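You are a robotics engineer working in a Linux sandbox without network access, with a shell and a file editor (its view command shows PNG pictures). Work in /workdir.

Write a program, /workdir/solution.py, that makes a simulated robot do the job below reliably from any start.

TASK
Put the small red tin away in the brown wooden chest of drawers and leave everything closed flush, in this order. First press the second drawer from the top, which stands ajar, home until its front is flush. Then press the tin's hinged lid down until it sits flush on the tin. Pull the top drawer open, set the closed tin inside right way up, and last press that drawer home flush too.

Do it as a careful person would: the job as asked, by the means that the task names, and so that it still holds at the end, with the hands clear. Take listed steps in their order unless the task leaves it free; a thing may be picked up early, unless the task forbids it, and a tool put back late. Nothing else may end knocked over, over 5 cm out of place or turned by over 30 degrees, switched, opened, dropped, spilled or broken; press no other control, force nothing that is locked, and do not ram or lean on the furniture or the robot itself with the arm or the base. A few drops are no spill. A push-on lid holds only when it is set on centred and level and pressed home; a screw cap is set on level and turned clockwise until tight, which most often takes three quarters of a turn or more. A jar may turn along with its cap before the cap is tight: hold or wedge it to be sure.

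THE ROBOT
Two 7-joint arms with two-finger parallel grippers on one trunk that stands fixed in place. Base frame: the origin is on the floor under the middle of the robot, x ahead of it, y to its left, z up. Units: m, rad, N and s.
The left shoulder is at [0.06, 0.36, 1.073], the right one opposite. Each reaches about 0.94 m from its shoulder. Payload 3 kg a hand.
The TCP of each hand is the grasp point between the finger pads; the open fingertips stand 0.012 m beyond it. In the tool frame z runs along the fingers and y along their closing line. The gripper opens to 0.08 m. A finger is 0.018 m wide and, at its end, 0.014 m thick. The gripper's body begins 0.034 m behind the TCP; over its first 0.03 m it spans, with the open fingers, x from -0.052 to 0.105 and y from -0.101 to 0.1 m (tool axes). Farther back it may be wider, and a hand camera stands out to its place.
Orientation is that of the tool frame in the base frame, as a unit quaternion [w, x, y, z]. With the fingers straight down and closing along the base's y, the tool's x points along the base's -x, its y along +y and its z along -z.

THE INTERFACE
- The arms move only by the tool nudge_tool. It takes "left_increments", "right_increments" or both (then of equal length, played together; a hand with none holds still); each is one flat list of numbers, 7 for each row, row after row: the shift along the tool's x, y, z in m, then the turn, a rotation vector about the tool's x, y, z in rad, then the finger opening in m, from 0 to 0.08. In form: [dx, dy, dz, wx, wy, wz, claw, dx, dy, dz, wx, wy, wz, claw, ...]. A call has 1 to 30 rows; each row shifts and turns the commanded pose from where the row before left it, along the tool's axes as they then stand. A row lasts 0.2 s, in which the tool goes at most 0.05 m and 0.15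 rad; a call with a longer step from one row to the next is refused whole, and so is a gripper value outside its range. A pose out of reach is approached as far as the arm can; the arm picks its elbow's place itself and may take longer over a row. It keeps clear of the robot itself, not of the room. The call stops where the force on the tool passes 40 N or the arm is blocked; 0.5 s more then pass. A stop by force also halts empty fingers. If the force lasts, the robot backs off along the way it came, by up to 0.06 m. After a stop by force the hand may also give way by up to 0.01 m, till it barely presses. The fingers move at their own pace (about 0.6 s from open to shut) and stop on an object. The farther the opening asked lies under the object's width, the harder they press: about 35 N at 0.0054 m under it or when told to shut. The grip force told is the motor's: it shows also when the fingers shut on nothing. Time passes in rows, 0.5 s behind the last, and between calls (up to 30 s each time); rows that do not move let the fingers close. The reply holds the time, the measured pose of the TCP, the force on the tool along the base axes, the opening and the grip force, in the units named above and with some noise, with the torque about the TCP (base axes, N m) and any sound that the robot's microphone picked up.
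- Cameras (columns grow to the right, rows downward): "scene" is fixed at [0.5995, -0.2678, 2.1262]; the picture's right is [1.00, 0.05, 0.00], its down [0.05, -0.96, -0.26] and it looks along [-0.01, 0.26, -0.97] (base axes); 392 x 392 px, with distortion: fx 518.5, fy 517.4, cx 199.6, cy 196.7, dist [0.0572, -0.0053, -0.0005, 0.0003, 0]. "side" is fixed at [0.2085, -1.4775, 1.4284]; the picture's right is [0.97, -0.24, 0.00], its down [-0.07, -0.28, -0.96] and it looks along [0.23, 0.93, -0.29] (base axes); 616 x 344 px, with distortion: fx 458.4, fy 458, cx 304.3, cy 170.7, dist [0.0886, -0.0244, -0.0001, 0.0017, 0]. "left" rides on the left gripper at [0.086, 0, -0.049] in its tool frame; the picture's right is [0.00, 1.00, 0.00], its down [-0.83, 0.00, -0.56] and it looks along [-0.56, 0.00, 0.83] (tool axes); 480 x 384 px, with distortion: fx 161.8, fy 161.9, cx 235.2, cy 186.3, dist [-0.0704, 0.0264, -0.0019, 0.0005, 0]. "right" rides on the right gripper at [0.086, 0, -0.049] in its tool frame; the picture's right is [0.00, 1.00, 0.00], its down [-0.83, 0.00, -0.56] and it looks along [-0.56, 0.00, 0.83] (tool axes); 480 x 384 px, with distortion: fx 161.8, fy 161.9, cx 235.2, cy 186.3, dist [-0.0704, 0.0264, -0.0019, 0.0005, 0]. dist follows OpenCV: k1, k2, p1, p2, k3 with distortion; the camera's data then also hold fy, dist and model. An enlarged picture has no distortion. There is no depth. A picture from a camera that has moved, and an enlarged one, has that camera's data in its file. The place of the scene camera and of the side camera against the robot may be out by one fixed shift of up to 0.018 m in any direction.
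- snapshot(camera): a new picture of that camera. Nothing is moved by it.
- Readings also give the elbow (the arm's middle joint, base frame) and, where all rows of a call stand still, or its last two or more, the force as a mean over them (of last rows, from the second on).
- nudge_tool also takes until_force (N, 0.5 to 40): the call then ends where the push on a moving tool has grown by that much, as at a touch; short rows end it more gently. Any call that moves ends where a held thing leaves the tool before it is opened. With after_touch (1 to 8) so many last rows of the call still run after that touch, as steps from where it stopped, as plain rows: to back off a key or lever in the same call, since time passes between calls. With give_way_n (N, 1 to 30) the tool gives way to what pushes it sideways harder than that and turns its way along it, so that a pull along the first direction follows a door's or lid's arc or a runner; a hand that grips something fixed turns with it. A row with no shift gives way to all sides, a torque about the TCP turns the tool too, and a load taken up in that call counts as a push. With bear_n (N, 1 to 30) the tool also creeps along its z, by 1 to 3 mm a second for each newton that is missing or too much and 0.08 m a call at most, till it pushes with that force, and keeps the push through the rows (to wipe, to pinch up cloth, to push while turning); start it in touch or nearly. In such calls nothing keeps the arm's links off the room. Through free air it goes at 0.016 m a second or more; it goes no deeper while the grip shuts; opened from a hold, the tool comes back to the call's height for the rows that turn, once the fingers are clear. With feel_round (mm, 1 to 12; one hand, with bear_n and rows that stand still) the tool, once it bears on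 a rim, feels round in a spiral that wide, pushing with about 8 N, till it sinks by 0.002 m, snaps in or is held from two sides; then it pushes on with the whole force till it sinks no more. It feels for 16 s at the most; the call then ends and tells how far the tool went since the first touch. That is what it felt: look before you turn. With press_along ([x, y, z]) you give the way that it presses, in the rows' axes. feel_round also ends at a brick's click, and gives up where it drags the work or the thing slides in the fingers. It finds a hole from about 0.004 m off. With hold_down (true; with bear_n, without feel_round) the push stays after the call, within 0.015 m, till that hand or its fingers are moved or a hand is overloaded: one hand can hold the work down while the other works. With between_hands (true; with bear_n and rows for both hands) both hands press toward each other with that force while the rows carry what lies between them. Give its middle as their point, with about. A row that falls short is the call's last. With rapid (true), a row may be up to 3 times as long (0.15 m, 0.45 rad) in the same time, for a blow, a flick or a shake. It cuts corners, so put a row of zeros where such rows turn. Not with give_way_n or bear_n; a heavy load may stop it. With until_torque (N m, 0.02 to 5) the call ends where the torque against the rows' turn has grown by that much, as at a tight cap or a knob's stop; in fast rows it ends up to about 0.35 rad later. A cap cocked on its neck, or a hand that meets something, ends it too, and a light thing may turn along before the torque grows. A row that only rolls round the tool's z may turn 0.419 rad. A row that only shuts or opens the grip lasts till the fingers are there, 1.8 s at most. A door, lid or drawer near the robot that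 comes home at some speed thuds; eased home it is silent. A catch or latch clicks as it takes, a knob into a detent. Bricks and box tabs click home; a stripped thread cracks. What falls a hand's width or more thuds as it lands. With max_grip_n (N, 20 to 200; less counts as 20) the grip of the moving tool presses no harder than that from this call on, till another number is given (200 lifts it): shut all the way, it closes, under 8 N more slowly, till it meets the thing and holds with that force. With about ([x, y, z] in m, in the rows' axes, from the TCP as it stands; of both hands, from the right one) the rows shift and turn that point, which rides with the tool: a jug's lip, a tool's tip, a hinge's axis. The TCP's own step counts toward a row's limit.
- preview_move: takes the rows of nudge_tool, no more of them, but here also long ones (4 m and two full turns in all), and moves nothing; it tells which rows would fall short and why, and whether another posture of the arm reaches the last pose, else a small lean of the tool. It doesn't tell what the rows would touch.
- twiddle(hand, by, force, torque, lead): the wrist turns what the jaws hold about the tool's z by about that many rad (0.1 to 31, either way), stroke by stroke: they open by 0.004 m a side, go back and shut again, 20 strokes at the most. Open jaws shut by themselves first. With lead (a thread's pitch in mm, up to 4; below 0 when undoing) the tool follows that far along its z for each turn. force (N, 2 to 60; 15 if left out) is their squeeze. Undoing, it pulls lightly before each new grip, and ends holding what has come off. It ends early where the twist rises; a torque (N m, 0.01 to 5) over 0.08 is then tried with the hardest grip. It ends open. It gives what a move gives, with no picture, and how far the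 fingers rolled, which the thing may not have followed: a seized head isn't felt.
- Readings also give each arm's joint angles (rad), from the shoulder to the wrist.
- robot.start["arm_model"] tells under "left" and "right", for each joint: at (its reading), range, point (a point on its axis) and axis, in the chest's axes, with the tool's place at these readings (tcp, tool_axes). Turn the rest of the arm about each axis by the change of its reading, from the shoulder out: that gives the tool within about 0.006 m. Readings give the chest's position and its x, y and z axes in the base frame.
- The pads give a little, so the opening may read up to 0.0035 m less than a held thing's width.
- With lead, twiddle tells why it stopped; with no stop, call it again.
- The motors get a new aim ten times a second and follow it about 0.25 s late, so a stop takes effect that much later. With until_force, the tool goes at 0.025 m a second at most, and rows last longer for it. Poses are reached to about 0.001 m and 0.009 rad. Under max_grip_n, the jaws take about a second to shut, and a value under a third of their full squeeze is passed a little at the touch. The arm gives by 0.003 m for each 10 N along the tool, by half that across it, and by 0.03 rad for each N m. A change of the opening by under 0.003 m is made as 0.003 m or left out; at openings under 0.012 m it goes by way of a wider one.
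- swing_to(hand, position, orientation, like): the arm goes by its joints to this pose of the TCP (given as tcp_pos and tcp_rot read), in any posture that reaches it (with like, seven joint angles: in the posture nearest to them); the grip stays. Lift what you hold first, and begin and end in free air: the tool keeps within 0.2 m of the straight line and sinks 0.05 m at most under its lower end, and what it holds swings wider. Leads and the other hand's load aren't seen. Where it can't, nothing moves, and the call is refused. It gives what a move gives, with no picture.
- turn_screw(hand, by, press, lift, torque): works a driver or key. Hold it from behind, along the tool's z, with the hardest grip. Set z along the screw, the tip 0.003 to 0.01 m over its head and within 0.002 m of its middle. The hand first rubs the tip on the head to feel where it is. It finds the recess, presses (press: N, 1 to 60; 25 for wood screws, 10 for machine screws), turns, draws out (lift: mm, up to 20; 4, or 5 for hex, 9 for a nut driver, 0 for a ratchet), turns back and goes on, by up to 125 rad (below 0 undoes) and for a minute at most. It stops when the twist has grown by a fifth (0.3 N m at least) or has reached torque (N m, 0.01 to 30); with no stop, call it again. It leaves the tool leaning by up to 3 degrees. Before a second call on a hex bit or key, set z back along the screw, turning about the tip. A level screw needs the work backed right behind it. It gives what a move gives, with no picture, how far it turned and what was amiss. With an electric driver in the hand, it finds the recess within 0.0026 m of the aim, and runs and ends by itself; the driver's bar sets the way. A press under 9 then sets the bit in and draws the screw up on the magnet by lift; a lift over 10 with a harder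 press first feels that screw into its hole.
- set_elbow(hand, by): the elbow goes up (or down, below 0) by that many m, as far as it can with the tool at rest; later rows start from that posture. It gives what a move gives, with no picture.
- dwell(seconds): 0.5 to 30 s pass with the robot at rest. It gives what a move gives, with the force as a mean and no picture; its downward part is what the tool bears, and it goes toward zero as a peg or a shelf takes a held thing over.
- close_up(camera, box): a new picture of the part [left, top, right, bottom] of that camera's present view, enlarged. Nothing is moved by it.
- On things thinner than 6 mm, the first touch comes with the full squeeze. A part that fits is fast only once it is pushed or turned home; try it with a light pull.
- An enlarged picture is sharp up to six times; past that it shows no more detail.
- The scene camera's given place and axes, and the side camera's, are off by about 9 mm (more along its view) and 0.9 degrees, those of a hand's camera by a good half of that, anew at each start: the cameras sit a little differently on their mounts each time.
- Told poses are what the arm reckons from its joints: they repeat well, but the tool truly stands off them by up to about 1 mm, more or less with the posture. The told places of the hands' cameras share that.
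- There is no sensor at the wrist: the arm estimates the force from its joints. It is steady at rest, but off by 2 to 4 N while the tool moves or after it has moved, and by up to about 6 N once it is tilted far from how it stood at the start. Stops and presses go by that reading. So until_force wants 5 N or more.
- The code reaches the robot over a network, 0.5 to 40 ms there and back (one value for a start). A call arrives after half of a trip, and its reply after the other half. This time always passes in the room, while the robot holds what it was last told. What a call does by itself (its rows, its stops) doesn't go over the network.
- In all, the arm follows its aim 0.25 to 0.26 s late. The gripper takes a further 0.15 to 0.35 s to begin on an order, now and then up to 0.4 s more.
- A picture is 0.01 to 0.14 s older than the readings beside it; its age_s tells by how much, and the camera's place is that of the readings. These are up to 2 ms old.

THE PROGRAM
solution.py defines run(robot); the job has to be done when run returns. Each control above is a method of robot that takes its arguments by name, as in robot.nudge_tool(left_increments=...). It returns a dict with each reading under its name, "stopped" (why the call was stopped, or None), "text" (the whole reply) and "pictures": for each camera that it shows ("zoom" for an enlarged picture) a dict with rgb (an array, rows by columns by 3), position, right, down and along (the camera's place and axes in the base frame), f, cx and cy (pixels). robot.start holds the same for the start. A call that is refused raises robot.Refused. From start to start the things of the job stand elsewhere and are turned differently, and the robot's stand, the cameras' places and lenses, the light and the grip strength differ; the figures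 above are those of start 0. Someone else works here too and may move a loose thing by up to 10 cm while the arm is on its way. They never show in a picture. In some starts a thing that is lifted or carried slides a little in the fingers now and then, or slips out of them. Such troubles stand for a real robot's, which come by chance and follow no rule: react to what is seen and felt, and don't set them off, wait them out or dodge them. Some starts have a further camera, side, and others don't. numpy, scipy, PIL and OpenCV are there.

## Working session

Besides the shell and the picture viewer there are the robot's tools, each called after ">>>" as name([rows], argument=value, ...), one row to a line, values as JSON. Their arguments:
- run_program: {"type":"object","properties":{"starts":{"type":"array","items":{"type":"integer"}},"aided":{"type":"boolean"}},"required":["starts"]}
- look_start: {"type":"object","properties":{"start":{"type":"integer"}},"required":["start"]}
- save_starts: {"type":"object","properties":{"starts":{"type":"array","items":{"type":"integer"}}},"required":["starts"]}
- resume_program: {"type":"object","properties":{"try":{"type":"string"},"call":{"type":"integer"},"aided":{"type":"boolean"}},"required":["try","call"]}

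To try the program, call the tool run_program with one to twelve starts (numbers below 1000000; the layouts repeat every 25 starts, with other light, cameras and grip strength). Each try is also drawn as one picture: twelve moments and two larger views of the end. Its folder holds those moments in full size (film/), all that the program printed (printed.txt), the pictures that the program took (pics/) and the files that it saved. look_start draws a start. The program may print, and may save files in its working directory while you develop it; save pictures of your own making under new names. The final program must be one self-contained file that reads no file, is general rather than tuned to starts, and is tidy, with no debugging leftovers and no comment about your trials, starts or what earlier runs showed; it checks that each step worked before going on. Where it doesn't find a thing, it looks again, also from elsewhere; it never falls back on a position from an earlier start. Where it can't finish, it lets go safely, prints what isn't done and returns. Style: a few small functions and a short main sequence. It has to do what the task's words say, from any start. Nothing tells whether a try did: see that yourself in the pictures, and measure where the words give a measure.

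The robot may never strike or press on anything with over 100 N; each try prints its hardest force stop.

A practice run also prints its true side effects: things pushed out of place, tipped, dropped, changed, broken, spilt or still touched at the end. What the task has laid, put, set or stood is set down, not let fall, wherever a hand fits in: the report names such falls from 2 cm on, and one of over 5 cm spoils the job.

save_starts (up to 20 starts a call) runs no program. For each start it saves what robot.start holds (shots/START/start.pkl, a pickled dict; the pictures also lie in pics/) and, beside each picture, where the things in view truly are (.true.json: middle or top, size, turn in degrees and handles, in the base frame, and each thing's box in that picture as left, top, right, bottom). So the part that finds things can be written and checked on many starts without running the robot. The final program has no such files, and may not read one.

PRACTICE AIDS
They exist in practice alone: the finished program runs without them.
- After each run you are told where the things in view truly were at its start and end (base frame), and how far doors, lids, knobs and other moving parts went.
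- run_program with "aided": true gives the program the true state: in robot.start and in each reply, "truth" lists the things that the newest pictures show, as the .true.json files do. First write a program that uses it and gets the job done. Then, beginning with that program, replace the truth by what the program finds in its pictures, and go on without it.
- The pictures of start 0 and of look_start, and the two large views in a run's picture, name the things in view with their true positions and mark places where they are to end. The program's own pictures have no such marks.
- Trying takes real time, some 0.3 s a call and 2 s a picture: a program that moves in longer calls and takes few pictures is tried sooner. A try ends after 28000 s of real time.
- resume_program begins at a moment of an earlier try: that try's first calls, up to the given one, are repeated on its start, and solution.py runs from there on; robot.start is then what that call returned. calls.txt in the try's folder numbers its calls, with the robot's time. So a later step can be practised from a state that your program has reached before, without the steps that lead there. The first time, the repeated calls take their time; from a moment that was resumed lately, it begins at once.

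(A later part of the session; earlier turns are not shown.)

View /workdir/runs/023_start3008/film.png

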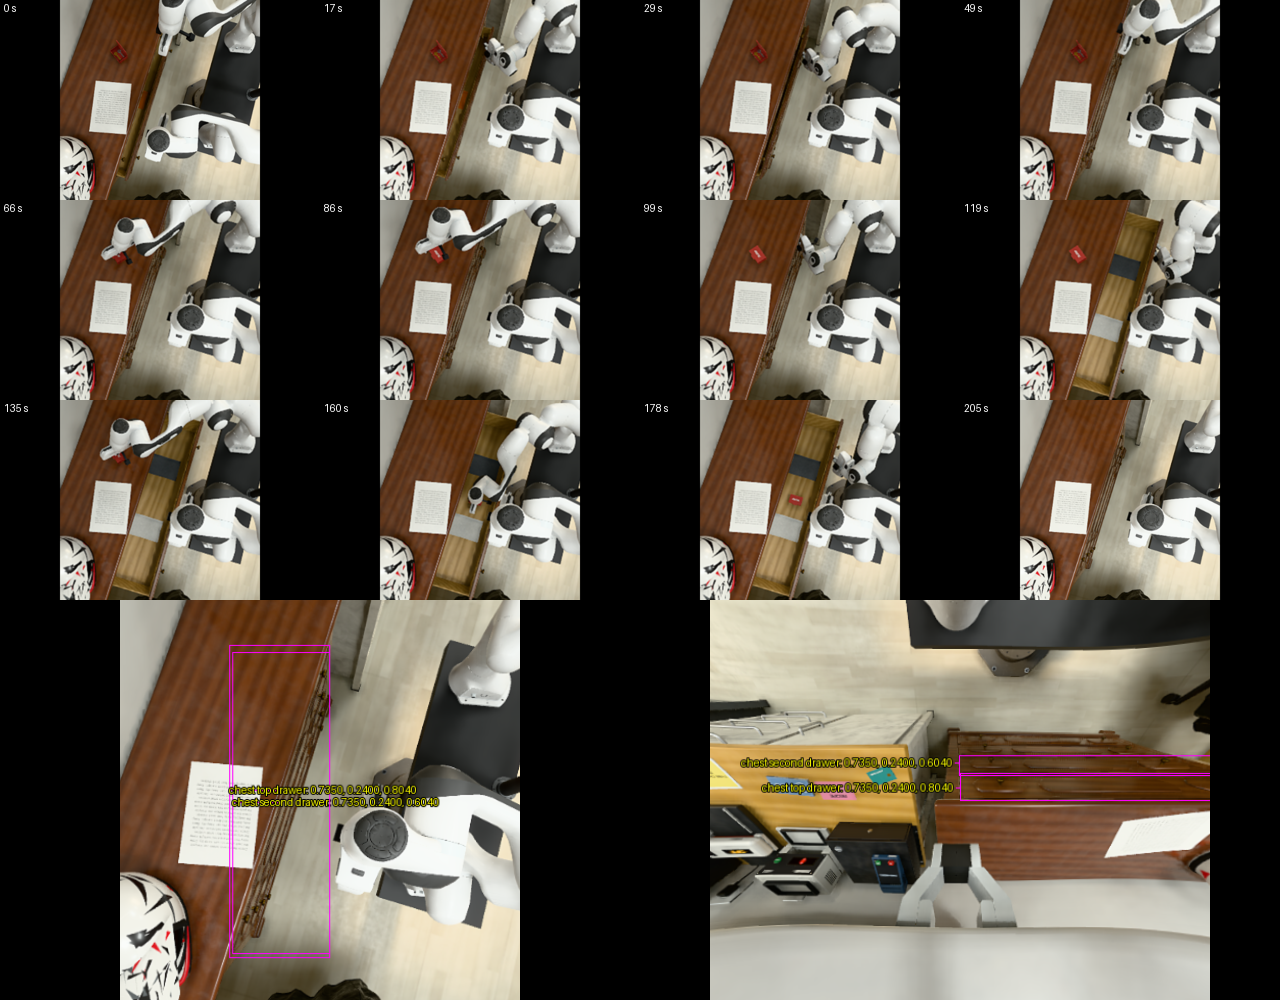

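```bash
cd /workdir && md5sum solution.py; md5sum runs/02[345]_*/solution.py | cut -d' ' -f1 | sort | uniq -c; echo "printed:"; cat runs/02[345]_*/printed.txt | grep -c . ; grep -v -E 'nudge_tool$|snapshot$|swing_to$' runs/025_start3020/calls.txt; grep -n -E 'truth|pickle|open\(|_LOG' solution.py
```

```text
02f9f14463e3f98353eb12f2d2becaea  solution.py
     25 02f9f14463e3f98353eb12f2d2becaea
printed:
0
```

```bash
cd /workdir && md5sum solution.py final_v1.py && python3 -m py_compile solution.py && wc -l solution.py
```

```text
02f9f14463e3f98353eb12f2d2becaea  solution.py
02f9f14463e3f98353eb12f2d2becaea  final_v1.py
684 solution.py
```

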